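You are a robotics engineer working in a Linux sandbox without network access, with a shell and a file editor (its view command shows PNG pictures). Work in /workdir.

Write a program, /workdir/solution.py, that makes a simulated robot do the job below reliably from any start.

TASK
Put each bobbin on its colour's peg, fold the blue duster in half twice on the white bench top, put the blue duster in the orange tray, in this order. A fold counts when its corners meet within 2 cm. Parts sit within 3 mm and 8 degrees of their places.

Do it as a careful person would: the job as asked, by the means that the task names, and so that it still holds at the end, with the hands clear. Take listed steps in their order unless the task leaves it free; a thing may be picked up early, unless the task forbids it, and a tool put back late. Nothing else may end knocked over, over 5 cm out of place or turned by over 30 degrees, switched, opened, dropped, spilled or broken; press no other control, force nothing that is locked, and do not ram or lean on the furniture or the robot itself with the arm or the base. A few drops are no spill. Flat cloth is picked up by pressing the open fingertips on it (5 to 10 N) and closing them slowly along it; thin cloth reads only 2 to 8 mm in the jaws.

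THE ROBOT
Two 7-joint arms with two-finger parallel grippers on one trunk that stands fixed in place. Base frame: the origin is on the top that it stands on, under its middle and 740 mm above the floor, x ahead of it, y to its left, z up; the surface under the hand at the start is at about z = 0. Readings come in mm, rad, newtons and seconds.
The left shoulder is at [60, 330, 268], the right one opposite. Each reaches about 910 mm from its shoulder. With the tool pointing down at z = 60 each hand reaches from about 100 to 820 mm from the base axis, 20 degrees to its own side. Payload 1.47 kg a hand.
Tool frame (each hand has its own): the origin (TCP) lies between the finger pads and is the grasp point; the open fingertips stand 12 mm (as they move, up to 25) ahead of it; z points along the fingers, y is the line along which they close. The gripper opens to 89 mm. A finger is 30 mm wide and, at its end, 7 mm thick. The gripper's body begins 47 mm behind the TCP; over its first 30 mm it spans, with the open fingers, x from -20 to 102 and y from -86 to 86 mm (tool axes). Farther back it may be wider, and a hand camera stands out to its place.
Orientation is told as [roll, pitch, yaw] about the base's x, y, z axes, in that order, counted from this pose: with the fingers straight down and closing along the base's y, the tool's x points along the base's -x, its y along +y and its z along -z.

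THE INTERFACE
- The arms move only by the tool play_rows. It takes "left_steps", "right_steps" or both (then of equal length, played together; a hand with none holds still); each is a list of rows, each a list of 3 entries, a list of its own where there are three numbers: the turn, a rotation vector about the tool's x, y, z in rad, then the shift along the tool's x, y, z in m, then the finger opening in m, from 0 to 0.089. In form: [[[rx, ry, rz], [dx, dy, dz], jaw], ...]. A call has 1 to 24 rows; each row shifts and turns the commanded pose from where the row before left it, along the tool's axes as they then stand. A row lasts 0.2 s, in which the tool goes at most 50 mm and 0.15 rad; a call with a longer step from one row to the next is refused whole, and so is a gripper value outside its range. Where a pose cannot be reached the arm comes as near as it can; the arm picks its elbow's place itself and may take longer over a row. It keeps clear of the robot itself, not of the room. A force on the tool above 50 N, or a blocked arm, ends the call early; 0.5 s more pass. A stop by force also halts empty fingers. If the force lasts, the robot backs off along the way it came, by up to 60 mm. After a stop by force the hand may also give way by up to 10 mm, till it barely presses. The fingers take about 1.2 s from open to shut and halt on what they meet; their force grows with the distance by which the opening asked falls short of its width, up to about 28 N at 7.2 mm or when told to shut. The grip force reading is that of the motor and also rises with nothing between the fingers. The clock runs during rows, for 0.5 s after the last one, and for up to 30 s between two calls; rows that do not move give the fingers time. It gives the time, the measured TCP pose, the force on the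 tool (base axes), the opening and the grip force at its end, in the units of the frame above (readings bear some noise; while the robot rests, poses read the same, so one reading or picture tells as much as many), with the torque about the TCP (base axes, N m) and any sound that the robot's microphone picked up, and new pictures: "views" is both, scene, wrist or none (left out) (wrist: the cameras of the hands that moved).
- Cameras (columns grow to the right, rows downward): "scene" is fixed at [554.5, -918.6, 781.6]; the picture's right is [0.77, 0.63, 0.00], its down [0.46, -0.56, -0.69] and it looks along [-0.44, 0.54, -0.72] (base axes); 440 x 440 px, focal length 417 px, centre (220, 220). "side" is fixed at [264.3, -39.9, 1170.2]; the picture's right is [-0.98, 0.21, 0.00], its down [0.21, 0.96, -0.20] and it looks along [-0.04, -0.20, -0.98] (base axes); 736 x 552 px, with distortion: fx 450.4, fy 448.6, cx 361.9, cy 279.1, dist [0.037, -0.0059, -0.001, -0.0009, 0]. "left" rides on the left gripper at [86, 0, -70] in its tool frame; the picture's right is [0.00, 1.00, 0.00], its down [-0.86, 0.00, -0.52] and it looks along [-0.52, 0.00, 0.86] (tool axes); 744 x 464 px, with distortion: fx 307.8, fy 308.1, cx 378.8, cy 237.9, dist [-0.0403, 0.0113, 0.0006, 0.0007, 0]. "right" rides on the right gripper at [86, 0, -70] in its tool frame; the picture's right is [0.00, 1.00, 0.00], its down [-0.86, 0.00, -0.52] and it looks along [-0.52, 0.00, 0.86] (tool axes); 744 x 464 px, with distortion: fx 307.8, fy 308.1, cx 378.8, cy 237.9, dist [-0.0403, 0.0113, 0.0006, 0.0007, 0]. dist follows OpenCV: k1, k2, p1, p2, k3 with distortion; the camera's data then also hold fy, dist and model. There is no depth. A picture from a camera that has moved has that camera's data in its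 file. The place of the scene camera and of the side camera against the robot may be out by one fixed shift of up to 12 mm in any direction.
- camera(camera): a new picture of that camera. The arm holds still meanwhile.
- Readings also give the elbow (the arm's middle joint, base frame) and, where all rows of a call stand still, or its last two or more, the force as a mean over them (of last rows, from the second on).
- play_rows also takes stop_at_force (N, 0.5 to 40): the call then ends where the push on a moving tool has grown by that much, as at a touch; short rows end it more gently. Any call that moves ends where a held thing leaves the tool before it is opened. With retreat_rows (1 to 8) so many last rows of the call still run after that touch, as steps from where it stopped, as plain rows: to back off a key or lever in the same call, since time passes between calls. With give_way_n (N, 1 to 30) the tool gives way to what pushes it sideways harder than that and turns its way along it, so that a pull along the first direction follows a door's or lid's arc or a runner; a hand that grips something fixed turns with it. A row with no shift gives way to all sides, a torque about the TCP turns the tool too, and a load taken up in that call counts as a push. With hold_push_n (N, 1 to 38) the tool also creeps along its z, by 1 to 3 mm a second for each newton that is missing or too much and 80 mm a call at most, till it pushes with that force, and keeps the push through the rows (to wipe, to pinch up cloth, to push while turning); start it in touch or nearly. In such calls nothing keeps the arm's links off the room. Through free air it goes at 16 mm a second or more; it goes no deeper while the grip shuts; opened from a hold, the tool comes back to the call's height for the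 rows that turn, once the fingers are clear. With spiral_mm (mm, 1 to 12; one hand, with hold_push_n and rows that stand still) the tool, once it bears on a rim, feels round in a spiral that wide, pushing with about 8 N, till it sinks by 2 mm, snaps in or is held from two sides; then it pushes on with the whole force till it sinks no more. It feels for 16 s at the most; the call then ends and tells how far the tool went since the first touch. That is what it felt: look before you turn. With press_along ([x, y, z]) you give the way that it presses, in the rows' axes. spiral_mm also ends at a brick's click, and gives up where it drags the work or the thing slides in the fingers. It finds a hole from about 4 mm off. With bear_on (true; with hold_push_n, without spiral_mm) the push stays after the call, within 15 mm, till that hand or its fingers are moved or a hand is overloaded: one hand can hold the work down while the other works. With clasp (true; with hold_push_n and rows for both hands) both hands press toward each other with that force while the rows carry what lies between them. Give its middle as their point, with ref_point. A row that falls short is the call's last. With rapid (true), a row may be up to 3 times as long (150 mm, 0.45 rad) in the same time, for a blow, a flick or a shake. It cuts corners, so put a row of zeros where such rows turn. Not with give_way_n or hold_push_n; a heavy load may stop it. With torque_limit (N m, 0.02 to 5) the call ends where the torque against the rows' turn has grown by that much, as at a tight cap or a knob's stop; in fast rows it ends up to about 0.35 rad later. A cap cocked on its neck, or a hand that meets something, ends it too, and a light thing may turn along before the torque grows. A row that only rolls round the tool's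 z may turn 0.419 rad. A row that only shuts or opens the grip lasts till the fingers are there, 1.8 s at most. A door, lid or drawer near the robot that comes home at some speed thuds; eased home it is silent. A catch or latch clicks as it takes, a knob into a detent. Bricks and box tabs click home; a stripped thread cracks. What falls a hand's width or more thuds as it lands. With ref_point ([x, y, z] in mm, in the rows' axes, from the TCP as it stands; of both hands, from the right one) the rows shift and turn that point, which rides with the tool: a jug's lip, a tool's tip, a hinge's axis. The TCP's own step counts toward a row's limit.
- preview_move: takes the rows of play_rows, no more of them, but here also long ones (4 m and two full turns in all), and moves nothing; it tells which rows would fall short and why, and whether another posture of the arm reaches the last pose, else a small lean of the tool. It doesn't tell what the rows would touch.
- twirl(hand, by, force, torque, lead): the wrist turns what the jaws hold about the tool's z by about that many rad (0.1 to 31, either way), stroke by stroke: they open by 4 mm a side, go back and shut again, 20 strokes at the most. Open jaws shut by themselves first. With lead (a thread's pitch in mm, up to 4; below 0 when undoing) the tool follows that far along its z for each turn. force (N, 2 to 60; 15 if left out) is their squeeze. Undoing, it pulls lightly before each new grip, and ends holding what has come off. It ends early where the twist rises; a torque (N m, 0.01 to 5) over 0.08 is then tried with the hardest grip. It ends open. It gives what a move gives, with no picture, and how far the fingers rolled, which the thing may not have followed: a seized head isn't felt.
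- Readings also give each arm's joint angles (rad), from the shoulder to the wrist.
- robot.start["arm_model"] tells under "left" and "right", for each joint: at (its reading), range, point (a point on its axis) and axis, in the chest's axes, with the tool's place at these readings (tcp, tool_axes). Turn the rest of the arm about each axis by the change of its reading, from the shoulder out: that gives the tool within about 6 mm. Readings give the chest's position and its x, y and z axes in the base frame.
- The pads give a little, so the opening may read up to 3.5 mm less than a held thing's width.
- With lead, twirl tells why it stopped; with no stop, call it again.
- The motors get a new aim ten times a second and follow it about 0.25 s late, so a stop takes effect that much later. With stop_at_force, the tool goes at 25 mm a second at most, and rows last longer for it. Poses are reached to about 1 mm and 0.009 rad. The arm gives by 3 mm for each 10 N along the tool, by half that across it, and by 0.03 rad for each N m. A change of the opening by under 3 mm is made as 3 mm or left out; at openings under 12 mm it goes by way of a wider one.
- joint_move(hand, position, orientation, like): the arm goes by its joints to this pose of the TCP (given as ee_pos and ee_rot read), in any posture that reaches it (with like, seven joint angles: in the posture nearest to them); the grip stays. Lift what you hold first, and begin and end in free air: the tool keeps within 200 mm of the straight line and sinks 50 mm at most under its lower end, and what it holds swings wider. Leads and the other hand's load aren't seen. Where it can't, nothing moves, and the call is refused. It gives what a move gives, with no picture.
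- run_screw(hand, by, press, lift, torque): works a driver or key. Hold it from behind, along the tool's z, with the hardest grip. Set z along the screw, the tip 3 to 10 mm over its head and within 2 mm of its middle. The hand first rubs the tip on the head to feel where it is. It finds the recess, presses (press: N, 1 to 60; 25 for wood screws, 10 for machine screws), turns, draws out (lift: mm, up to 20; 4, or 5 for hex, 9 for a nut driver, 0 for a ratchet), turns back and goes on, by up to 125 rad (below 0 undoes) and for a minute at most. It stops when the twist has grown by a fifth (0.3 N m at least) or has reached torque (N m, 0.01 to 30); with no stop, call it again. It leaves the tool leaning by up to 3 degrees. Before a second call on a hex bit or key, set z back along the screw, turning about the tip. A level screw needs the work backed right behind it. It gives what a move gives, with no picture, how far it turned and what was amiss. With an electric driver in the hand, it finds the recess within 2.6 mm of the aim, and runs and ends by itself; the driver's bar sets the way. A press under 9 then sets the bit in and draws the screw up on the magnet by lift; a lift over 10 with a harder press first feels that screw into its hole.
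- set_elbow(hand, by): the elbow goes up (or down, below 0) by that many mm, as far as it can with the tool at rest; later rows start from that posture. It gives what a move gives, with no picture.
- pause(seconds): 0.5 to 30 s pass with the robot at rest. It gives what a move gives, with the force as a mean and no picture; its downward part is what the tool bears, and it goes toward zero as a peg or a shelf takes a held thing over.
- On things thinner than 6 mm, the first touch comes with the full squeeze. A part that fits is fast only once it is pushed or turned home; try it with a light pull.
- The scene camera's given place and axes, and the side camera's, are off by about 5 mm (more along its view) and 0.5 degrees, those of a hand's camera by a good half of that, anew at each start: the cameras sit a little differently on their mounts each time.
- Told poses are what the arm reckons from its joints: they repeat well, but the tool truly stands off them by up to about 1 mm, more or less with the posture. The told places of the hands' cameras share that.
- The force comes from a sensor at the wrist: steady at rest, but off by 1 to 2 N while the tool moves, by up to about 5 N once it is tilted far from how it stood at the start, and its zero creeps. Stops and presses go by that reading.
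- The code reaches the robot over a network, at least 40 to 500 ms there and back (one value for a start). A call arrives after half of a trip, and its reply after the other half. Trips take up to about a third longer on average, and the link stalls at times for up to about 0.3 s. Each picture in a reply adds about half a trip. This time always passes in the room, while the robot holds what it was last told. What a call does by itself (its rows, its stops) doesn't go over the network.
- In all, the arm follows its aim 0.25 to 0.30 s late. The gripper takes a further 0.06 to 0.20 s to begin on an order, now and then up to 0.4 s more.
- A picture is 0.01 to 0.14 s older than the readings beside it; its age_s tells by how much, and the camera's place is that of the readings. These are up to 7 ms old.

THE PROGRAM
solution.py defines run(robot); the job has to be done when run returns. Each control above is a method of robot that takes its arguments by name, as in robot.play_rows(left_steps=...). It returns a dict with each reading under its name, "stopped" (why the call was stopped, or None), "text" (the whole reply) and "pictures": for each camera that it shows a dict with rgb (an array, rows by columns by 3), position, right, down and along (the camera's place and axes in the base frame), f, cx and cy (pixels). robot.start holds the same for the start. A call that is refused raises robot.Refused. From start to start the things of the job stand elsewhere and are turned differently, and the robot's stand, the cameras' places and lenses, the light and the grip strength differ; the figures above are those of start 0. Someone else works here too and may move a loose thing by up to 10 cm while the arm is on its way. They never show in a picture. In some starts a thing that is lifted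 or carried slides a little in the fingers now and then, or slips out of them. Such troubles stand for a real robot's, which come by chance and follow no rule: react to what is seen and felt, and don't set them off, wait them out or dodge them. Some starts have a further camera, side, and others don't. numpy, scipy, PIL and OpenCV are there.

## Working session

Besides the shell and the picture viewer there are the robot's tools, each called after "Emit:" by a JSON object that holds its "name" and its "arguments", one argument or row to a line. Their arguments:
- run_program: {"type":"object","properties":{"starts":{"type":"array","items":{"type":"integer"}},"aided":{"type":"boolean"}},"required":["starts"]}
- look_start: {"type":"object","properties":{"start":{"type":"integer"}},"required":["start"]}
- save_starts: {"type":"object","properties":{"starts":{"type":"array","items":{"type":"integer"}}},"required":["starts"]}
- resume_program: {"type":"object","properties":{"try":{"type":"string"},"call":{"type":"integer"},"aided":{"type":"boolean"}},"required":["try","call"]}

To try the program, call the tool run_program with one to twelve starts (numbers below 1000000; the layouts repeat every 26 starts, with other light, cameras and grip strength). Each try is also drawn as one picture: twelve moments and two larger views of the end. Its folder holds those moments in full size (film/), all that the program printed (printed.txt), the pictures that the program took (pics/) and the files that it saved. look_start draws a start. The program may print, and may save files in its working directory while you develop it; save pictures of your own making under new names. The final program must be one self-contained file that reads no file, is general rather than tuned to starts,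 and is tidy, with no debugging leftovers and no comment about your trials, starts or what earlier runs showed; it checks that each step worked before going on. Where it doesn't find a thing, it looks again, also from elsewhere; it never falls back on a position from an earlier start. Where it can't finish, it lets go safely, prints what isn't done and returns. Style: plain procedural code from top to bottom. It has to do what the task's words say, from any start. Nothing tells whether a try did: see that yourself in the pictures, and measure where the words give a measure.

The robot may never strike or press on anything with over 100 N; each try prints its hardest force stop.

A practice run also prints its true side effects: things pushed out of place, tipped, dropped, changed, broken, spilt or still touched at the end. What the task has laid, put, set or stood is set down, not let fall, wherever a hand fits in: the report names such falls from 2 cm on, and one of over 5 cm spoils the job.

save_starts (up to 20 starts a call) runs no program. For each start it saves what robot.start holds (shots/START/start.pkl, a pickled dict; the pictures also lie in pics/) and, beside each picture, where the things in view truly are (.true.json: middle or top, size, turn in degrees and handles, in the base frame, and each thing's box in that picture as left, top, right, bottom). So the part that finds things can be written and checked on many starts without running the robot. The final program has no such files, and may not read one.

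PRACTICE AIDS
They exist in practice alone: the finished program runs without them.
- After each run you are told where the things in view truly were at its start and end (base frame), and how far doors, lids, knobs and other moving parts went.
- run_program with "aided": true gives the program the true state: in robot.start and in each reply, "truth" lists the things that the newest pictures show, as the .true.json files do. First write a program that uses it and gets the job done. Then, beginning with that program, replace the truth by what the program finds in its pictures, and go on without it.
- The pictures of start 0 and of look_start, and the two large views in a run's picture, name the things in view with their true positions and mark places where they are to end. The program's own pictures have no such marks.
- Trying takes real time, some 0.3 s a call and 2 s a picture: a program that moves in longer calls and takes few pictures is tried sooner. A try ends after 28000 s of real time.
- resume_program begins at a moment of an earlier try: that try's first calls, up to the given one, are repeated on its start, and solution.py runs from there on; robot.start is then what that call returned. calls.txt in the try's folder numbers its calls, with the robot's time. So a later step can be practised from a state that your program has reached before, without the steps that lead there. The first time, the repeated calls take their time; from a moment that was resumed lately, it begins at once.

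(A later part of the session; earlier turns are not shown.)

```bash
cd /workdir && cat src/50_cloth.py
```

```text
# ---------------------------------------------------------------- handling cloth

def view_from_above(hand, y):
    """A view of the bench's front part, left and right of y; None if the hand cannot get there."""
    rise(hand, 110)
    y = np.clip(y, foot(hand)[1] - 480, foot(hand)[1] + 480)
    for back, height, pitch in ((70, 350, -2), (50, 350, 0), (110, 290, 8)):
        if travel(hand, vec(now["front"] - back, y, height), pointing(180, pitch)):
            return look(hand)
    return None


def find_tray():
    for hand, y in (("left", now["tray"][1]), ("left", 400), ("left", 0), ("right", 100)):
        park(other_hand(hand))
        view = view_from_above(hand, y)
        tray = view and see_tray(view)
        if tray is not None:
            now["tray"] = tray
            return
    raise GiveUp("the tray is not in sight")


def find_bench_end():
    park("left")
    for y in (-560, -760, -400):
        view = view_from_above("right", y)
        end, length = bench_edge(view, 1, -1, (now["front"] - 200, -1100), (now["front"] - 20, -420)) if view else (0, 0)
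        trace("bench end", end, length)
        if length > 120:
            now["bench end"] = max(end + 8, -900)
            return
    raise GiveUp("the end of the bench is not in sight")


def find_duster(hand="right"):
    """Looks at all of the duster from above."""
    park(other_hand(hand))
    go(hand, jaw=OPEN)
    best = None
    for y in (None, None, -500, -150, 200, None):
        view = view_from_above(hand, now["duster y"] if y is None else y)
        duster = view and see_duster(view)
        if duster and (best is None or duster["area"] > 0.9 * best["area"]):
            best, now["duster y"] = duster, duster["middle"][1]
            if duster["area"] > 12000 and duster["hidden"].mean() < 0.03 and abs(now["duster y"] - place_of(hand)[1]) < 170:
                break
    if best is None:
        raise GiveUp("the duster is not in sight")
    cloth_log("survey", best)
    return best


def holds_cloth(hand):
    return now[hand + " jaw"] == 0 and gap_of(hand) > 0.5


def grip_of(hand):
    """Where the fingertips are, and the hand's yaw."""
    return vec(*(place_of(hand) + FINGER_REACH * axes_of(hand)[:, 2]), now[hand + " yaw"])


def carry_pose(hand, grip):
    """The tool pose for a grip (x, y, z, yaw), as upright as the arm's reach and the elbow's room allow."""
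    radial = grip[:2] - foot(hand)
    yaw = heading(radial) + 180 + np.clip(grip[3] - heading(radial) - 180, -165, 165)
    tilts = (0, 10, -10, 20, -20, 30, -30, 40, -40, 50, 60, 70)
    for margin, tilt in (*itertools.product((28, 10, -100), tilts), (0, 0)):
        axes = Rotation.from_rotvec(tilt * at(-across(unit(radial)), 0), degrees=True).as_matrix() @ pointing(yaw)
        place = grip[:3] - FINGER_REACH * axes[:, 2]
        if posture(hand, place, axes, margin=margin) is not None:
            break
    return place, axes, None


def carry(paths, step=30.0, **options):
    """Takes the fingertips of one hand or both through their grips (x, y, z, yaw). Tells whether the cloth is still held."""
    paths = {hand: np.vstack([grip_of(hand), *path]) for hand, path in paths.items()}
    lengths = np.max([np.linalg.norm(np.diff(path[:, :3], axis=0), axis=1) for path in paths.values()], axis=0)
    ways = {hand: [carry_pose(hand, grip) for a, b, length in zip(path, path[1:], lengths)
                   for grip in np.linspace(a, b, int(length / 90) + 2)[1:]] for hand, path in paths.items()}
    stopped = move(ways, step, **options)
    for hand, path in paths.items():
        now[hand + " yaw"] = path[-1, 3]
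    return all(holds_cloth(hand) for hand in paths) and (not stopped or "stop_at_force" in options)


def let_go(hands):
    move({hand: [(None, None, PINCH_JAW)] for hand in hands}, least=6)
    carry({hand: [grip_of(hand) + (0, 0, 30, 0)] for hand in hands}, 12.0)
    carry({hand: [grip_of(hand) + (0, 0, 70, 0)] for hand in hands})


def off_holder(x, y):
    """The first x, from a given one on, at which the fingers can come down beside the holder."""
    return next(x + ahead for ahead in itertools.count(0, 5) if not on_holder(vec(x + ahead, y), 50))


def put_down():
    """Lowers whatever cloth is still held to the bench, and opens both hands."""
    holding = [hand for hand in HANDS if holds_cloth(hand)]
    for hand in HANDS:
        if hand not in holding:
            go(hand, jaw=OPEN)
            park(hand)
    if holding:
        grips = {hand: grip_of(hand) for hand in holding}
        middle = np.mean([grip[1] for grip in grips.values()])
        shift = np.clip(middle, now["tray"][1] - 520, now["tray"][1] - 300) - middle
        if max(grip[2] for grip in grips.values()) > 45:
            carry({hand: [(off_holder(now["front"] - 170, y + shift), y + shift, level, yaw) for level in (max(z / 2, 25), 25)]
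                   for hand, (_, y, z, yaw) in grips.items()})
        let_go(holding)


def finger_space(xy, inward, margin=4):
    """Whether open fingers round a point stay on the bench, off the holder and off the tray's rim."""
    fingers = xy + np.array([s * inward + t * across(inward) for s in (-38, -15, 15, 38) for t in (-15, 0, 15)])
    beyond = np.abs((fingers - now["tray"][:2]) @ plane_turn(now["tray"][2])) - (TRAY_HALF - 15)
    off_tray = np.linalg.norm(np.maximum(beyond, 0), axis=1).min() > 15 + margin or beyond.max() < 0
    return xy[0] < now["front"] - 8 - margin and not on_holder(fingers, 2 + margin).any() and off_tray


def pinch_postures(hand, xy, inward):
    """The yaws, with their hover postures, in which a hand can pinch at a point, closing along a direction."""
    outward = heading(xy - foot(hand)) + 180
    for turn in sorted((wrap(heading(inward) + side - outward) for side in (90, -90)), key=abs):
        if abs(turn) < 135 and finger_space(xy, inward):
            joints = hover_posture(hand, at(xy, 20), pointing(outward + turn))
            if joints is not None:
                yield outward + turn, joints


def close_look(hand, xy, yaw, joints):
    """Hovers over a point with the fingers ready, and gives the duster as seen from there; or None."""
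    rise(hand, 110)
    go(hand, jaw=PINCH_JAW)
    now[hand + " yaw"] = yaw
    return see_duster(look(hand)) if travel(hand, at(xy, HOVER), pointing(yaw), joints, HOVER - 10) else None


def pinch(hand, xy, inward, jaw=PINCH_JAW):
    """Presses the open fingertips on the cloth, closes them along it and lifts a little. Tells whether it is held."""
    now[hand + " yaw"] += wrap(2 * (heading(inward) + 90 - now[hand + " yaw"])) / 2
    axes = pointing(now[hand + " yaw"])
    go(hand, at(xy, 80), axes, jaw)
    go(hand, at(xy, 58), axes, stop_at_force=5)
    go(hand, at(xy, 10), axes, step=5.0, stop_at_force=3)
    trace("touched", hand, place_of(hand), inward)
    go(hand, least=2, hold_push_n=7)
    go(hand, jaw=0.0, least=10, hold_push_n=7)
    go(hand, place_of(hand) + 20 * UP, step=9.0)
    cloth_log("pinched " + hand)
    if not holds_cloth(hand):
        let_go([hand])
    return holds_cloth(hand)


def corner_near(duster, xy, reach):
    corners = [corner for corner in (duster["corners"] if duster else []) if norm(corner["tip"] - xy) < reach]
    return max(corners, key=lambda corner: corner["score"] - norm(corner["tip"] - xy) / 60, default=None)


def pinch_point(corner, square):
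    """Where to pinch a corner and along what: square to its front edge, or along its middle line."""
    if square:
        back, side = sorted(corner["edges"], key=lambda edge: edge[0])
        return corner["tip"] + PINCH_DEPTH * back + 16 * side, back
    return corner["tip"] + PINCH_DEPTH * corner["inward"], corner["inward"]


def pinch_plans(hand, corner):
    """The ways in which a hand can pinch a corner: square or not, the yaw and the hover posture."""
    faces_front = corner["score"] > 0.5 and corner["inward"][0] < -0.4
    for square in ((TUNE["square"], not TUNE["square"]) if faces_front else (False,)):
        for yaw, joints in pinch_postures(hand, *pinch_point(corner, square)):
            yield square, yaw, joints


def pinch_corner(hand, corner, plan):
    """Looks closely at a corner and pinches it. Gives it as seen, or None if it is not held."""
    square, yaw, joints = plan
    duster = close_look(hand, pinch_point(corner, square)[0], yaw, joints)
    seen = corner_near(duster, corner["tip"], 45 if corner["score"] > 0.3 else 25)
    trace("corner", hand, corner["tip"], corner["score"], seen and (seen["tip"], seen["score"], seen["lengths"], seen["why"]), square)
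    if seen is None and duster:
        nearest = min(duster["outline"], key=lambda point: norm(point - corner["tip"]))
        seen = {**corner, "tip": nearest, "score": 0.0} if norm(nearest - corner["tip"]) < 25 else None
    if seen is None:
        return None
    xy, inward = pinch_point(seen, square and seen["score"] > 0.3)
    return {**seen, "held at": xy} if finger_space(xy, inward, -2) and pinch(hand, xy, inward) else None


def pinch_best(hand, corners, merit):
    """Pinches the best corner within reach, passing over places where that has failed. Tells whether it is held."""
    def worth(corner):
        return merit(corner) - 0.5 * sum(norm(corner["tip"] - tip) < 30 for tip in now["missed"])

    for corner in sorted(corners, key=worth, reverse=True):
        for plan in pinch_plans(hand, corner):
            now["missed"] = [] if pinch_corner(hand, corner, plan) else now["missed"] + [corner["tip"]]
            return holds_cloth(hand)
    return False


def slacken(hand, xy):
    """Moves a held point a little toward a place, so that a pinch there finds loose cloth to gather."""
    carry({hand: [grip_of(hand) + (*(28 * unit(xy - grip_of(hand)[:2])), 0, 0)]}, 10.0)


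# ---------------------------------------------------------------- spreading and the first fold

def pointedness(duster, corner):
    """How far a corner stands out of the duster, from 0 to 1."""
    return 1 - np.sum(np.linalg.norm(duster["inner"] - corner["tip"], axis=1) < 50) * 1.5 ** 2 / (np.pi * 50 ** 2 / 2)


def draw_out():
    """Hangs the duster from the right hand and lays it down drawn out, so that a corner trails. Tells whether it is still held."""
    first = min(now["tray"][1] - TRAY_HALF - 40, 150)
    x = min(max(off_holder(now["front"] - 150, y) for y in np.arange(first - 560, first, 20)), now["front"] - 80)
    top, y = np.sqrt(2) * DUSTER + 15, grip_of("right")[1]
    if not carry({"right": [(x, y, 330, 180), (x, (y + first) / 2, top, 180), (x, first, top, 180)]}, 40.0):
        return False
    now["reading"] = now["robot"].pause(seconds=1.0)
    cloth_log("hanging")
    path = ((15, top - 35), (190, top - 150), (520, 60), (570, 25), (535, 22))
    return carry({"right": [(x, first - ahead, z, 180) for ahead, z in path]})


def take_trailing_corner(hand, y, way):
    """With the free hand, pinches the corner that lies farthest along a way. Tells whether both hands then hold."""
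    for _ in range(3):
        view = view_from_above(hand, y)
        duster = view and see_duster(view)
        if duster:
            cloth_log("trailing", duster)
            end = (duster["outline"] @ way).max()
            corners = [corner for corner in duster["corners"] if corner["tip"] @ way > end - 90]
            if pinch_best(hand, corners, lambda corner: corner["score"] + corner["tip"] @ way / 80):
                break
    return all(holds_cloth(hand) for hand in HANDS)


def abreast(back, z, half, yaws):
    """Grips for both hands, side by side over the folding place, so far back from the bench's front edge."""
    for gap in (32, 22, 14):
        y = now["tray"][1] - TRAY_HALF - gap - max(half + 16, DUSTER / 2)
        if not on_holder(grid((now["front"] - 240, y - DUSTER / 2), (now["front"], y), 10.0)).any():
            break
    places = {hand: vec(now["front"] - back, y + side_of(hand) * half) for hand in HANDS}
    return {hand: vec(off_holder(x, y) if z < 100 else x, y, z, yaws[hand]) for hand, (x, y) in places.items()}


def carry_both(stations, step=30.0, **options):
    return carry({hand: [station[hand] for station in stations] for hand in HANDS}, step, **options)


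def hang_taut(longest):
    """Lifts the duster between the hands and draws it taut. Gives half their distance and their yaws; None if it is lost."""
    span = (grip_of("left") - grip_of("right"))[:2]
    yaws = {hand: now[hand + " yaw"] + 90 - heading(span) for hand in HANDS}
    lifted = {hand: grip_of(hand) + (0, 0, 100, 0) for hand in HANDS}
    if not carry_both([lifted, abreast(100, DUSTER + 10, min(norm(span), longest) / 2 - 5, yaws)], 35.0):
        return None
    middle = (grip_of("left") + grip_of("right")) / 2
    apart = {hand: vec(middle[0], middle[1] + side_of(hand) * longest / 2, *grip_of(hand)[2:]) for hand in HANDS}
    if not carry_both([apart], 2.5, stop_at_force=4):
        return None
    half = (grip_of("left") - grip_of("right"))[1] / 2 - 5 * bool(now["reading"]["stopped"])
    trace("stretched", half, now["reading"]["stopped"] is not None, now["reading"]["left_contact_force"], now["reading"]["right_contact_force"])
    cloth_log("taut")
    return half, yaws


def lay_out(half, yaws, depth):
    """Lays down the lower part of a duster that hangs so deep, with its lower edge toward the front."""
    path = ((0, depth + 30), (15, depth + 10), (85, depth - 35), (225, depth - 180))
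    return carry_both([abreast(back, z, half, yaws) for back, z in path], 22.0)


def lay_rest(half, yaws):
    return carry_both([abreast(250, 80, half, yaws), abreast(235, 22, half - 10, yaws)], 22.0)


def take_from_heap(duster):
    """Gets two neighbouring corners into the hands: what trails when the duster is laid down is a corner."""
    if not pinch_best("right", duster["corners"], lambda corner: pointedness(duster, corner) - 0.3 * corner["score"]):
        return False
    if not draw_out() or not take_trailing_corner("left", grip_of("right")[1] + 400, vec(0, 1)):
        return False
    hung = hang_taut(np.sqrt(2) * DUSTER - 40)
    if not hung or not lay_out(*hung, min(DUSTER ** 2 / (2 * hung[0] + 35), DUSTER - 40)) or not lay_rest(*hung):
        return False
    let_go(["right"])
    return take_trailing_corner("right", grip_of("left")[1] - 250, vec(1, 0))


def choose_pair(duster):
    """Two corners, or a corner and a point on its hem, for the left and the right hand; with yaws and postures."""
    ranked = []
    for left, right in itertools.permutations(duster["corners"], 2):
        span = left["tip"] - right["tip"]
        sure, other = sorted((left["score"], right["score"]), reverse=True)
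        if sure > 0.5 and 180 < norm(span) < DUSTER + 25 and span[1] > 0.4 * norm(span):
            hem = hem_between(duster, left, right)
            ahead = (left["tip"][0] + right["tip"][0]) / 2 - duster["middle"][0]
            if other > 0.5 or hem > 0.65:
                ranked.append((sure + other + hem + norm(span) / 500 + np.clip(ahead / 400, -0.2, 0.2), left, right))
    for merit, left, right in sorted(ranked, key=lambda entry: -entry[0]):
        for left_plan, right_plan in itertools.product(pinch_plans("left", left), pinch_plans("right", right)):
            if gap_between(arm_balls("left", left_plan[2]), arm_balls("right", right_plan[2])) > 25:
                trace("pair", merit, [(c["tip"], c["score"]) for c in (left, right)], left_plan[:2], right_plan[:2])
                return {"left": (left, left_plan), "right": (right, right_plan)}
    return None


def take_pair(pair):
    """Pinches a corner with each hand. Gives them as they were seen, or None if they are not both held."""
    park("right")
    left = pinch_corner("left", *pair["left"])
    if left:
        slacken("left", pair["right"][0]["tip"])
    right = left and pinch_corner("right", *pair["right"])
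    return {"left": left, "right": right} if right and holds_cloth("left") else None


def lower_corners(half, yaws):
    """Starts the fold and gives the two corners of the half that lies on the bench, if it lies flat; else None."""
    corners = {}
    for back, z in ((145, 130), (110, 100)):
        if len(corners) < 2 and carry_both([abreast(back, z, half, yaws)], 20.0):
            for hand in set(HANDS) - set(corners):
                corner = corner_near(see_duster(look(hand)), vec(now["front"] - 55, grip_of(hand)[1] + 16 * side_of(hand)), 70)
                trace("lower", hand, corner and (corner["tip"], corner["score"], corner["lengths"]))
                if corner and corner["score"] > 0.25:
                    corners[hand] = corner
    cloth_log("half laid")
    flat = len(corners) == 2 and abs(norm(corners["left"]["tip"] - corners["right"]["tip"]) - DUSTER) < 25
    return corners if flat else None


def fold_over(held, corners):
    """Lays the held corners on the lower ones."""
    along = unit(corners["left"]["tip"] - corners["right"]["tip"])
    back = across(along)
    goals = {}
    for hand in HANDS:
        edges = np.array(sorted(held[hand]["edges"], key=lambda edge: edge[0]))
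        depth, inset = edges @ (held[hand]["held at"] - held[hand]["tip"])
        goals[hand] = corners[hand]["tip"] + depth * back - inset * side_of(hand) * along
    path = ((60, 85), (18, 38), (0, 16), (0, TUNE["low"]))
    arrived = carry({hand: [(*(goals[hand] + short * back), z, now[hand + " yaw"] + heading(along) - 90) for short, z in path]
                     for hand in HANDS}, 12.0)
    cloth_log("over")
    if arrived:
        let_go(HANDS)
    return arrived


def spread_and_fold():
    """Works the duster open until it can be taken by two neighbouring corners and folded in half."""
    pairs_in_a_row = 0
    for _ in range(TUNE.get("rounds", 14)):
        duster = find_duster()
        pair = choose_pair(duster) if duster["area"] > 0.3 * DUSTER ** 2 and pairs_in_a_row < 4 else None
        pairs_in_a_row = pairs_in_a_row + 1 if pair else 0
        held = take_pair(pair) if pair else take_from_heap(duster)
        hung = held and hang_taut(DUSTER - 25)
        if hung and lay_out(*hung, DUSTER - 15):
            now["duster y"] = now["tray"][1] - 340
            if pair and all(c["score"] > 0.4 and min(c["lengths"]) > 55 and c["inward"][0] < -0.3 for c in held.values()):
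                corners = lower_corners(*hung)
                if corners and fold_over(held, corners):
                    return
            lay_rest(*hung)
        put_down()
    raise GiveUp("the duster could not be spread out")


# ---------------------------------------------------------------- the second fold and the tray

def pinch_edge(hand, duster, xy, inward, depth, jaw):
    """Pinches all layers at a point of the duster's edge, unless it has moved since it was seen."""
    plan = next(pinch_postures(hand, xy + depth * inward, inward), None)
    seen = plan and close_look(hand, xy + depth * inward, *plan)
    if not seen:
        return False
    points = seen["outline"][~seen["hidden"]]
    drift = np.linalg.norm(points[::5, None] - duster["outline"], axis=2).min(axis=1)
    beside = points[(np.abs((points - xy) @ across(inward)) < 15) & (np.abs((points - xy) @ inward) < 25)]
    trace("edge", xy, np.percentile(drift, [50, 75, 90]), np.median((beside - xy) @ inward) if len(beside) else None)
    if len(beside) == 0 or np.percentile(drift, 75) > 12:
        return False
    return pinch(hand, xy + (np.median((beside - xy) @ inward) + depth) * inward, inward, jaw)


def fold_again():
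    for _ in range(3):
        duster = find_duster()
        middle, along, other, fill = box_of(duster)
        trace("box", middle, along, other, fill)
        keep("once")
        inward = unit(along)
        if pinch_edge("right", duster, middle - along / 2, inward, TUNE["depth2"], TUNE["jaw2"]):
            reach = norm(along) / 2 - TUNE["depth2"]
            path = [(*(middle - reach * toward(angle)[0] * inward), 12 + TUNE["arc"] * toward(angle)[1], now["right yaw"])
                    for angle in (25, 50, 70, 90)]
            carry({"right": path}, 15.0)
            cloth_log("apex", scene=True)
            path = [(*(middle - reach * toward(angle)[0] * inward), 12 + TUNE["arc"] * toward(angle)[1], now["right yaw"])
                    for angle in (110, 130, 150, 165, 180)]
            carry({"right": path}, 12.0)
            cloth_log("over2", scene=True)
            let_go(["right"])
            return
        let_go(["right"])


def lay_in_tray():
    find_tray()
    for _ in range(3):
        duster = find_duster("left")
        middle, along, other, fill = box_of(duster)
        trace("box", middle, along, other, fill)
        keep("twice")
        if pinch_edge("left", duster, middle - along / 2, unit(along), 22, 60):
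            tray, ahead = now["tray"][:2], toward(now["tray"][2] + 90)
            yaw = now["left yaw"] + heading(ahead) - heading(along)
            top = norm(along) - 25
            path = [(*middle, top, yaw), (*middle, top + 55, yaw), (*(tray + 100 * ahead), top + 55, yaw)]
            carry({"left": path}, 22.0)
            cloth_log("over tray", scene=True)
            path = [(*(tray + s * ahead), z, yaw) for s, z in ((100, top + 12), (70, top - 15), (-55, 40), (-72, 16))]
            carry({"left": path}, 14.0)
            let_go(["left"])
            find_duster("left")
            return
        let_go(["left"])


def fold_duster():
    find_tray()
    find_bench_end()
    now["duster y"] = now["tray"][1] - 350
    spread_and_fold()
    fold_again()
    lay_in_tray()
```

```bash
cd /workdir && cat src/20_see.py src/40_cloth_see.py
```

```text
# ---------------------------------------------------------------- pictures

def corrected(picture, correction):
    """The picture with its camera shifted and turned, in the camera's own axes."""
    frame = np.array([picture["right"], picture["down"], picture["along"]], float).T
    return {"rgb": picture["rgb"], "told": picture, "place": np.array(picture["position"], float) + frame @ correction[:3],
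            "frame": frame @ Rotation.from_rotvec(correction[3:], degrees=True).as_matrix(),
            "matrix": np.array([[picture["f"], 0, picture["cx"]], [0, picture.get("fy", picture["f"]), picture["cy"]], [0, 0, 1.0]]),
            "dist": np.array(picture.get("dist", [0.0] * 5), float)}


def look(hand):
    view = corrected(now["robot"].camera(camera=hand)["pictures"][hand], now[hand + " camera"])
    view["free"] = free_of_fingers(view, hand)
    return view


def free_of_fingers(view, hand):
    """Mask of the part of a hand camera's picture that its own fingers do not hide."""
    mask = np.full(view["rgb"].shape[:2], 255, np.uint8)
    half = gap_of(hand) / 2
    for side in (-1, 1):
        for outline in (((half - 3, 28), (half + 12, 28), (half + 19, 5), (half + 22, -22), (half - 3, -22)),
                        ((half + 19, -8), (half + 62, -40), (half + 62, -50), (half - 3, -50), (half - 3, -20))):
            corners = np.array([(x, side * y, z) for x in (-18, 18) for y, z in outline])
            pixels = np.column_stack(project(view, corners @ axes_of(hand).T + place_of(hand)))
            cv2.fillConvexPoly(mask, cv2.convexHull(pixels[pixels[:, 0] > -9000].astype(np.int32)), 0)
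    mask[-22:] = 0
    return mask


def project(view, points):
    local = (np.asarray(points, float) - view["place"]) @ view["frame"]
    depth = np.maximum(local[..., 2], 1e-3)
    x, y = local[..., 0] / depth, local[..., 1] / depth
    square = np.minimum(x * x + y * y, 9.0)
    k1, k2, p1, p2, k3 = view["dist"]
    radial = 1 + square * (k1 + square * (k2 + square * k3))
    u = view["matrix"][0, 0] * (x * radial + 2 * p1 * x * y + p2 * (square + 2 * x * x)) + view["matrix"][0, 2]
    v = view["matrix"][1, 1] * (y * radial + p1 * (square + 2 * y * y) + 2 * p2 * x * y) + view["matrix"][1, 2]
    return np.where(square < 9, u, -9999.0), np.where(square < 9, v, -9999.0)


def rays(view, pixels):
    flat = cv2.undistortPoints(np.asarray(pixels, float).reshape(-1, 1, 2), view["matrix"], view["dist"]).reshape(-1, 2)
    return np.column_stack([flat, np.ones(len(flat))]) @ view["frame"].T


def on_level(view, pixels, z):
    """Where the pixels' rays meet the level z."""
    lines = rays(view, pixels)
    return (view["place"] + lines * ((z - view["place"][2]) / lines[:, 2:]))[:, :2]


def sample(view, xy, z, image=None):
    """Colours at a two-dimensional array of points at heights z, and which of them are in sight."""
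    u, v = (c.astype(np.float32) for c in project(view, np.dstack([xy, np.broadcast_to(z, xy.shape[:2])])))
    colours = cv2.remap(np.ascontiguousarray(view["rgb"] if image is None else image), u, v, cv2.INTER_LINEAR)
    return colours.astype(np.float32), cv2.remap(view["free"], u, v, cv2.INTER_LINEAR) == 255


def grid(low, high, cell):
    return np.dstack(np.meshgrid(np.arange(low[0], high[0], cell), np.arange(low[1], high[1], cell), indexing="ij"))


def bench_white(view):
    """The colour that the bench has in this picture."""
    if "white" not in view:
        colours, seen = sample(view, grid((-150, -900), (now["front"] - 20, 700), 12.0), 0)
        colours = colours[seen & (colours.min(axis=2) > 0.75 * colours.max(axis=2)) & (colours.max(axis=2) > 70)]
        view["white"] = np.median(colours, axis=0) if len(colours) > 20 else vec(150, 150, 150)
    return view["white"]


def balanced(view, colours):
    """Colours against the bench's, which becomes (1, 1, 1)."""
    return colours / bench_white(view).astype(np.float32)


def colour_fit(shades, colour):
    """How well balanced shades fit a named colour, from 0 to 1."""
    red, green, blue = np.moveaxis(np.log(np.maximum(shades, 0.02)), -1, 0)
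    hue, strength = np.degrees(np.arctan2(blue - green, red - green)), np.hypot(blue - green, red - green)
    light = (red + green + blue) / 3
    if colour == "white":
        return np.exp(-0.5 * (strength / 0.12) ** 4) * np.clip((light + 0.25) / 0.2, 0, 1)
    if colour == "black":
        return np.exp(-0.5 * (strength / 0.22) ** 4) * np.clip((-0.45 - light) / 0.25, 0, 1)
    middle, spread = HUES[colour]
    return np.exp(-0.5 * (wrap(hue - middle) / spread) ** 4) * np.clip((strength - 0.2) / 0.2, 0, 1)


def is_bare(shades):
    return (shades.min(axis=-1) > 0.55) & (shades.min(axis=-1) > 0.8 * shades.max(axis=-1))


def ring_mean(image, inner, outer, cell):
    reach = int(outer / cell) + 1
    distance = cell * np.hypot(*np.mgrid[-reach:reach + 1, -reach:reach + 1])
    kernel = ((distance >= inner) & (distance <= outer)).astype(np.float32)
    return cv2.filter2D(image.astype(np.float32), -1, kernel / kernel.sum(), borderType=cv2.BORDER_CONSTANT)


def rim_points(view, centre, radius, z, reach, spokes=48):
    """Points of sharpest change of colour near a circle, with the strength of that change."""
    step = reach / 12
    radii = radius + step * np.arange(-16, 17)
    spokes = np.array([toward(a) for a in np.arange(spokes) * 360.0 / spokes])
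    colours, seen = sample(view, centre + spokes[:, None] * radii[None, :, None], z)
    change = np.linalg.norm(ndimage.gaussian_filter1d(balanced(view, colours), 1.5, axis=1, order=1), axis=2)
    rows, best = np.arange(len(spokes)), change[:, 4:-4].argmax(axis=1) + 4
    before, peak, after = change[rows, best - 1], change[rows, best], change[rows, best + 1]
    offset = np.clip(0.5 * (after - before) / np.maximum(2 * peak - before - after, 1e-6), -0.5, 0.5)
    good = seen.all(axis=1) & (peak >= before) & (peak >= after) & (peak * 12 > 0.06)
    return (centre + spokes * (radii[best] + step * offset)[:, None])[good]


def fit_circle(view, centre, radius, z, reaches):
    """Centre of a circle of known size near a guess, and the share of its rim that was found."""
    share = 0.0
    for reach in reaches:
        points = rim_points(view, centre, radius, z, reach)
        if len(points) < 10:
            return centre, 0.0
        fit = least_squares(lambda c: np.linalg.norm(points - c, axis=1) - radius, centre, loss="cauchy", f_scale=reach / 5)
        centre, share = fit.x, np.sum(np.abs(fit.fun) < 1.3) / 48
    return centre, share


# ---------------------------------------------------------------- bobbins and holder in pictures

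def see_bobbin(view, colour, low, high, top=BOBBIN_HEIGHT, cell=1.5):
    """The middle of the best upright bobbin of a colour within a box, and its score; None if there is none."""
    xy = grid(np.asarray(low) - 25, np.asarray(high) + 25, cell)
    colours, seen = sample(view, xy, top)
    shades = balanced(view, cv2.GaussianBlur(colours, (0, 0), 1.0 / cell))
    light = np.log(shades.mean(axis=2) + 0.03)
    flange = ring_mean(light, 8, 16, cell)
    evenness = np.sqrt(np.maximum(ring_mean(light * light, 8, 16, cell) - flange ** 2, 0))
    bore = flange - ring_mean(light, 0, 3.2, cell)
    score = ring_mean(colour_fit(shades, colour) * seen, 7, 17, cell) ** 2 * np.clip(bore - 1.5 * evenness, 0, 0.5)
    for hand in HANDS:
        score[np.linalg.norm(xy - foot(hand), axis=2) < 80] = 0
    for _ in range(3):
        best = np.unravel_index(score.argmax(), score.shape)
        if score[best] < 0.04:
            break
        centre, bore_share = fit_circle(view, xy[best], BORE_RADIUS, top, (3.0, 2.0))
        centre, share = fit_circle(view, centre, BOBBIN_RADIUS, top, (2.5, 1.5))
        if share + bore_share > 1.0 and share > 0.3 and norm(centre - xy[best]) < 4:
            return centre, float(score[best]) * (share + bore_share)
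        score[np.linalg.norm(xy - xy[best], axis=2) < 15] = 0
    return None


def lying_scores(view, colour, poses, level):
    """How well a bobbin on its side fits the picture at each of the poses (x, y, turn of its axis)."""
    middle = np.column_stack([poses[:, :2], np.full(len(poses), level + BOBBIN_RADIUS)])
    axis = np.column_stack([toward(poses[:, 2]).T, np.zeros(len(poses))])
    side = np.cross(axis, view["place"] - middle)
    side /= np.linalg.norm(side, axis=1, keepdims=True)
    facing = np.cross(side, axis)

    def share(name, lengths, radius, angles):
        points = np.stack([middle + s * axis + radius * (toward(a)[0] * facing + toward(a)[1] * side)
                           for s in lengths for a in angles], axis=1)
        colours, seen = sample(view, points[..., :2], points[..., 2])
        return (colour_fit(balanced(view, colours), name) * seen).mean(axis=1)

    flanges = [share(colour, [s], BOBBIN_RADIUS, (-60, -30, 0, 30, 60)) for s in (-21.5, 21.5)]
    winding = share("copper", (-17, -9, 0, 9, 17), WINDING_RADIUS, (-55, -25, 0, 25, 55))
    beyond = share("copper", (-12, 0, 12), WINDING_RADIUS + 2, (-90, 90)) + share("copper", (-22, 22), BOBBIN_RADIUS, (-40, 0, 40))
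    return winding * (1 - beyond / 2) * np.sqrt(flanges[0] * flanges[1])


def see_lying_bobbin(view, colour, low, high, standing):
    """Pose (x, y, turn of its axis) of a bobbin on its side within a box; None if there is none."""
    xy = grid(np.asarray(low) - 15, np.asarray(high) + 15, 3.0)
    colours, seen = sample(view, xy, 25.0)
    copper = colour_fit(balanced(view, colours), "copper") * seen
    blobs = ring_mean(copper, 0, 14, 3.0) - ring_mean(copper, 32, 40, 3.0)
    for spot, radius in standing:
        blobs[np.linalg.norm(xy - spot, axis=2) < radius + 6] = 0
    best = (0.4, None)
    for _ in range(10):
        peak = np.unravel_index(blobs.argmax(), blobs.shape)
        if blobs[peak] < 0.3:
            break
        blobs[np.linalg.norm(xy - xy[peak], axis=2) < 25] = 0
        pose = vec(*xy[peak], 0)
        for steps in ((3, 3, 18), (1, 1, 3)):
            poses = pose + steps * np.array(list(itertools.product(range(-5, 6), repeat=3)))
            scores = lying_scores(view, colour, poses, level_at(pose[:2]))
            pose = poses[scores.argmax()]
        if scores.max() > best[0]:
            best = (scores.max(), poses[scores > 0.92 * scores.max()].mean(axis=0))
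    return best[1]


def peg_places(pose):
    return pose[:2] + PEG_GRID @ plane_turn(pose[2]).T


def search_holder(view, low, high, colours=None, seated=(), cell=3.0):
    """Rough pose (x, y, turn) of the holder within a box, its pegs' colours and a score up to 1."""
    xy = grid(np.asarray(low) - 110, np.asarray(high) + 110, cell)
    discs = {}
    for colour in COLOURS:
        level, radius = (PLATE_TOP + BOBBIN_HEIGHT, BOBBIN_RADIUS) if colour in seated else (PLATE_TOP, DISC_RADIUS)
        shades, seen = sample(view, xy, level)
        fit = colour_fit(balanced(view, shades), colour) * seen
        discs[colour] = np.maximum(ring_mean(fit, 0, radius - 2, cell) - 0.8 * ring_mean(fit, radius + 2, radius + 10, cell), 0)
    any_disc = np.max(list(discs.values()), axis=0)
    maps = [any_disc] * 6 if colours is None else [discs[colour] for colour in colours]
    edge, best = int(80 / cell), (-1.0, None, None)
    rows, columns = np.array(any_disc.shape) - edge
    for turn in np.arange(0.0, 180.0 if colours is None else 360.0, 3.0):
        offsets = np.rint(peg_places(vec(0, 0, turn)) / cell).astype(int)
        total = sum(m[edge + i:rows + i, edge + j:columns + j] for m, (i, j) in zip(maps, offsets))
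        if total.max() > best[0]:
            index = np.array(np.unravel_index(total.argmax(), total.shape)) + edge
            best = (float(total.max()), vec(*xy[tuple(index)], turn), index + offsets)
    table = np.array([[discs[colour][tuple(cell_index)] for colour in COLOURS] for cell_index in best[2]])
    if colours is None:
        colours = [COLOURS[k] for k in linear_sum_assignment(-table)[1]]
    return best[1], colours, float(np.mean([table[i, COLOURS.index(colour)] for i, colour in enumerate(colours)]))


def disc_rims(view, pose, reach):
    rims = [rim_points(view, peg, DISC_RADIUS, PLATE_TOP, reach, 60) for peg in peg_places(pose)]
    return np.vstack(rims), np.repeat(np.arange(6), [len(rim) for rim in rims])


def fit_holder(view, pose, reaches=(5.0, 3.0, 1.5)):
    """The holder's pose from the rims of its colour discs, and how many rim points agree with it."""
    count = 0
    for reach in reaches:
        points, owners = disc_rims(view, pose, reach)
        if len(points) < 20:
            return pose, 0
        fit = least_squares(lambda p: np.linalg.norm(points - peg_places(p)[owners], axis=1) - DISC_RADIUS,
                            pose, loss="cauchy", f_scale=reach / 5)
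        pose, count = fit.x, int(np.sum(np.abs(fit.fun) < 0.7))
    return pose, count


def calibrate(views, poses):
    """The hand camera's seat on its mount, and the holder's pose, from views of it from several sides."""
    guess = np.concatenate([np.zeros(6), np.median(poses, axis=0)])
    for reach in (4.0, 2.5, 1.5):
        seen = []
        for view, pose in zip(views, poses):
            points, owners = disc_rims(view, pose, reach)
            near = np.abs(np.linalg.norm(points - peg_places(pose)[owners], axis=1) - DISC_RADIUS) < reach / 2
            pixels = np.column_stack(project(view, np.column_stack([points, np.full(len(points), PLATE_TOP)])))
            seen.append((view["told"], pixels[near], owners[near]))

        def misfit(values):
            parts = [values[:3] / 2.5, values[3:6] / 0.25]
            for told, pixels, owners in seen:
                points = on_level(corrected(told, values[:6]), pixels, PLATE_TOP)
                parts.append((np.linalg.norm(points - peg_places(values[6:])[owners], axis=1) - DISC_RADIUS) / reach)
            return np.concatenate(parts)

        guess = least_squares(misfit, guess).x
        views = [{**view, **corrected(view["told"], guess[:6])} for view in views]
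        poses = [fit_holder(view, guess[6:])[0] for view in views]
    return guess[:6], guess[6:], float(np.abs(np.array(poses) - guess[6:]).max())


def on_holder(xy, margin=0.0):
    return np.all(np.abs((xy - now["holder"][:2]) @ plane_turn(now["holder"][2])) < PLATE_HALF + margin, axis=-1)


def level_at(xy):
    return PLATE_TOP if on_holder(xy) else 0.0


def bench_edge(view, axis, sign, low, high):
    """Where the bench ends along x (axis 0) or y (axis 1) within a box, and how much of that edge is seen."""
    xy = grid(low, high, 3.0)
    colours, seen = sample(view, xy, 0)
    shades, seen, xy = (np.moveaxis(a, axis, 0)[::sign] for a in (balanced(view, colours), seen, xy))
    white = seen & is_bare(shades)
    change = np.abs(shades[3:-3] - shades[4:-2]).max(axis=2) * (white[:-6] & seen[6:])
    best = ndimage.gaussian_filter1d(change.sum(axis=1), 1.0).argmax()
    return float(xy[best + 3, 0, axis] + sign * 1.5), 3.0 * np.sum(change[max(best - 1, 0):best + 2].sum(axis=0) > 0.15)


def map_room(views):
    """Notes for each place on the bench how far it is from the nearest edge or thing, the loose bobbins aside."""
    xy = grid(MAP_CORNER, (now["front"] + 20, -MAP_CORNER[1]), MAP_CELL)
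    bare = np.zeros(xy.shape[:2], bool)
    for view in views:
        colours, seen = sample(view, xy, 0)
        bare |= seen & is_bare(balanced(view, colours))
    for spot in now["spots"].values():
        bare |= spot is not None and np.linalg.norm(xy - spot[:2], axis=2) < 2 * BOBBIN_RADIUS
    bare &= (xy[..., 0] > now["front"] - BENCH_DEPTH + 20) & (xy[..., 0] < now["front"] - 10)
    for centre in (foot("left"), foot("right"), vec(0, 0)):
        bare &= np.linalg.norm(xy - centre, axis=2) > 65
    now["room"] = ndimage.distance_transform_edt(bare) * MAP_CELL


def room_at(xy):
    return ndimage.map_coordinates(now["room"], np.reshape((xy - MAP_CORNER) / MAP_CELL, (-1, 2)).T, order=1).reshape(np.shape(xy)[:-1])


# ---------------------------------------------------------------- duster and tray in pictures

def disc(diameter):
    return cv2.getStructuringElement(cv2.MORPH_ELLIPSE, (int(diameter) | 1,) * 2)


def see_duster(view, level=3.0, cell=1.5):
    """The duster's outline (counter-clockwise, a point every 1.5 mm), stripes and corners; None if it is not seen."""
    xy = grid((20, -950), (now["front"] + 120, 750), cell)
    colours, seen = sample(view, xy, level)
    red, green, blue = np.moveaxis(np.log(np.maximum(balanced(view, colours), 0.02)), -1, 0)
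    tint, chill = (cv2.GaussianBlur(blue - other, (0, 0), 0.7) for other in (red, green))
    eye, free = view["place"], seen.copy()
    for height in (PLATE_TOP, PLATE_TOP + BOBBIN_HEIGHT):
        scale = (eye[2] - level) / (eye[2] - height)
        free &= np.linalg.norm(xy - eye[:2] - scale * (peg_of("blue") - eye[:2]), axis=2) > DISC_RADIUS * scale + 2
    dark = cv2.morphologyEx((free & (tint > 0.26) & (chill > 0.12)).astype(np.uint8), cv2.MORPH_OPEN, disc(2))
    distance = cell * cv2.distanceTransform(1 - dark, cv2.DIST_L2, 3)
    bench = seen & (distance > 15) & (distance < 45) & (green > -0.6) & (np.abs(tint) < 0.15)
    if not bench.any():
        return None
    pale = free & (distance < 13) & (tint > np.median(tint[bench]) + 0.1) & (chill > np.median(chill[bench]) + 0.055)
    mask = cv2.morphologyEx(cv2.morphologyEx(dark | pale, cv2.MORPH_OPEN, disc(2)), cv2.MORPH_CLOSE, disc(8 / cell))
    contour = max(cv2.findContours(mask, cv2.RETR_EXTERNAL, cv2.CHAIN_APPROX_NONE)[0], key=cv2.contourArea, default=None)
    if contour is None or cv2.contourArea(contour) * cell ** 2 < 1500:
        return None
    cells = contour[::1 if cv2.contourArea(contour[..., ::-1].copy(), True) > 0 else -1, 0, ::-1]
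    points = ndimage.gaussian_filter1d(xy[tuple(cells.T)], 0.8, axis=0, mode="wrap")
    lengths = np.concatenate([[0], np.cumsum(np.linalg.norm(np.diff(points, axis=0), axis=1))])
    stations = np.arange(0, lengths[-1], 1.5)
    outline = np.column_stack([np.interp(stations, lengths, c) for c in points.T])
    hidden = cv2.dilate((~seen).astype(np.uint8), disc(10 / cell))[tuple(cells.T)]
    slopes = (cv2.Sobel(tint, cv2.CV_32F, 0, 1) + 1j * cv2.Sobel(tint, cv2.CV_32F, 1, 0)) ** 2
    inner = cv2.erode(mask, disc(8 / cell)) > 0
    duster = {"outline": outline, "hidden": np.interp(stations, lengths, hidden) > 0,
              "inner": xy[inner], "slopes": slopes[inner], "area": cv2.contourArea(outline.astype(np.float32))}
    duster["middle"] = duster["inner"].mean(axis=0) if inner.any() else outline.mean(axis=0)
    duster["corners"] = sorted(find_corners(duster), key=lambda corner: -corner["score"])
    return duster


def edge_from(points):
    """Fits the edge along points that lead away from a corner: a point on it, its direction and its visible length."""
    near = points[3:19]
    middle = near.mean(axis=0)
    direction = np.linalg.svd(near - middle)[2][0]
    direction *= np.sign(direction @ (near[-1] - near[0]))
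    chords = points[8:] - points[:-8]
    astray = (chords @ direction < 0.8 * np.linalg.norm(chords, axis=1)) & (np.arange(len(chords)) > 2)
    return middle, direction, 1.5 * (np.argmax(astray) + 5 if astray.any() else len(points))


def find_corners(duster):
    """The outline's points; a point scores near 1 if it is sharp, square and in line with the stripes, as a true corner is."""
    outline = duster["outline"]
    before, after = outline - np.roll(outline, 10, axis=0), np.roll(outline, -10, axis=0) - outline
    bends = wrap(np.degrees(np.arctan2(after[:, 1], after[:, 0]) - np.arctan2(before[:, 1], before[:, 0])))
    for i in np.flatnonzero((bends > 40) & (bends == ndimage.maximum_filter1d(bends, 21, mode="wrap"))):
        if duster["hidden"].take(np.arange(i - 14, i + 15), mode="wrap").any():
            continue
        middles, edges, lengths = zip(*(edge_from(outline.take(i + way * np.arange(80), axis=0, mode="wrap")) for way in (1, -1)))
        opening = wrap(heading(edges[1]) - heading(edges[0]))
        tip = outline[i]
        if 30 < opening < 150:
            tip = middles[0] + edges[0] * np.linalg.solve(np.column_stack([edges[0], -edges[1]]), middles[1] - middles[0])[0]
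        blunt = norm(tip - outline[i])
        slopes = duster["slopes"][np.linalg.norm(duster["inner"] - outline[i], axis=1) < 42]
        stripes = np.degrees(np.angle(slopes.sum())) / 2
        askew = np.mean([abs(wrap(4 * (heading(edge) - stripes))) / 4 for edge in edges])
        score = np.exp(-((opening - 90) / 25) ** 2 - (askew / 16) ** 2 - (max(blunt - 2.5, 0) / 2.5) ** 2)
        yield {"tip": tip if blunt < 6 else outline[i], "edges": edges, "lengths": lengths, "score": float(score),
               "inward": unit(unit(after[i]) - unit(before[i])) if score < 0.2 else unit(edges[0] + edges[1]),
               "index": i, "why": (opening, askew, blunt)}


def hem_between(duster, first, second):
    """How much of the shorter way round the outline between two corners is a straight hem, from 0 to 1."""
    count = len(duster["outline"])
    steps = (second["index"] - first["index"] + count // 2) % count - count // 2
    points = duster["outline"].take(first["index"] + np.arange(0, steps, 12 * np.sign(steps)), axis=0, mode="wrap")
    in_line = []
    for a, b in zip(points, points[2:]):
        slopes = duster["slopes"][np.linalg.norm(duster["inner"] - (a + b) / 2, axis=1) < 28]
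        in_line.append(abs(wrap(4 * heading(b - a) - 2 * np.degrees(np.angle(slopes.sum())))) < 60)
    return np.mean(in_line) * (1.5 * abs(steps) < 1.2 * norm(first["tip"] - second["tip"]))


def box_of(duster):
    """The least box round the duster: its middle, its side that lies more along y, its other side, and how well it is filled."""
    corners = cv2.boxPoints(cv2.minAreaRect(duster["outline"].astype(np.float32))).astype(float)
    along, other = sorted((corners[1] - corners[0], corners[2] - corners[1]), key=lambda side: -abs(unit(side)[1]))
    return corners.mean(axis=0), along * np.sign(along[1]), other * np.sign(other[0]), duster["area"] / norm(along) / norm(other)


def see_tray(view):
    """The tray's middle and turn, if all of it is in the picture; else None."""
    xy = grid((-50, -600), (now["front"] + 50, 800), 3.0)
    colours, seen = sample(view, xy, TRAY_RIM)
    mask = cv2.morphologyEx((colour_fit(balanced(view, colours), "copper") * seen > 0.4).astype(np.uint8), cv2.MORPH_OPEN, disc(2))
    contour = max(cv2.findContours(mask, cv2.RETR_EXTERNAL, cv2.CHAIN_APPROX_NONE)[0], key=cv2.contourArea, default=None)
    if contour is None:
        return None
    middle, size, turn = cv2.minAreaRect(xy[contour[:, 0, 1], contour[:, 0, 0]].astype(np.float32))
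    trace("tray", middle, size, turn)
    return vec(*middle, wrap(4 * turn) / 4) if np.all(np.abs(np.array(size) - 2 * TRAY_HALF) < 25) else None
```

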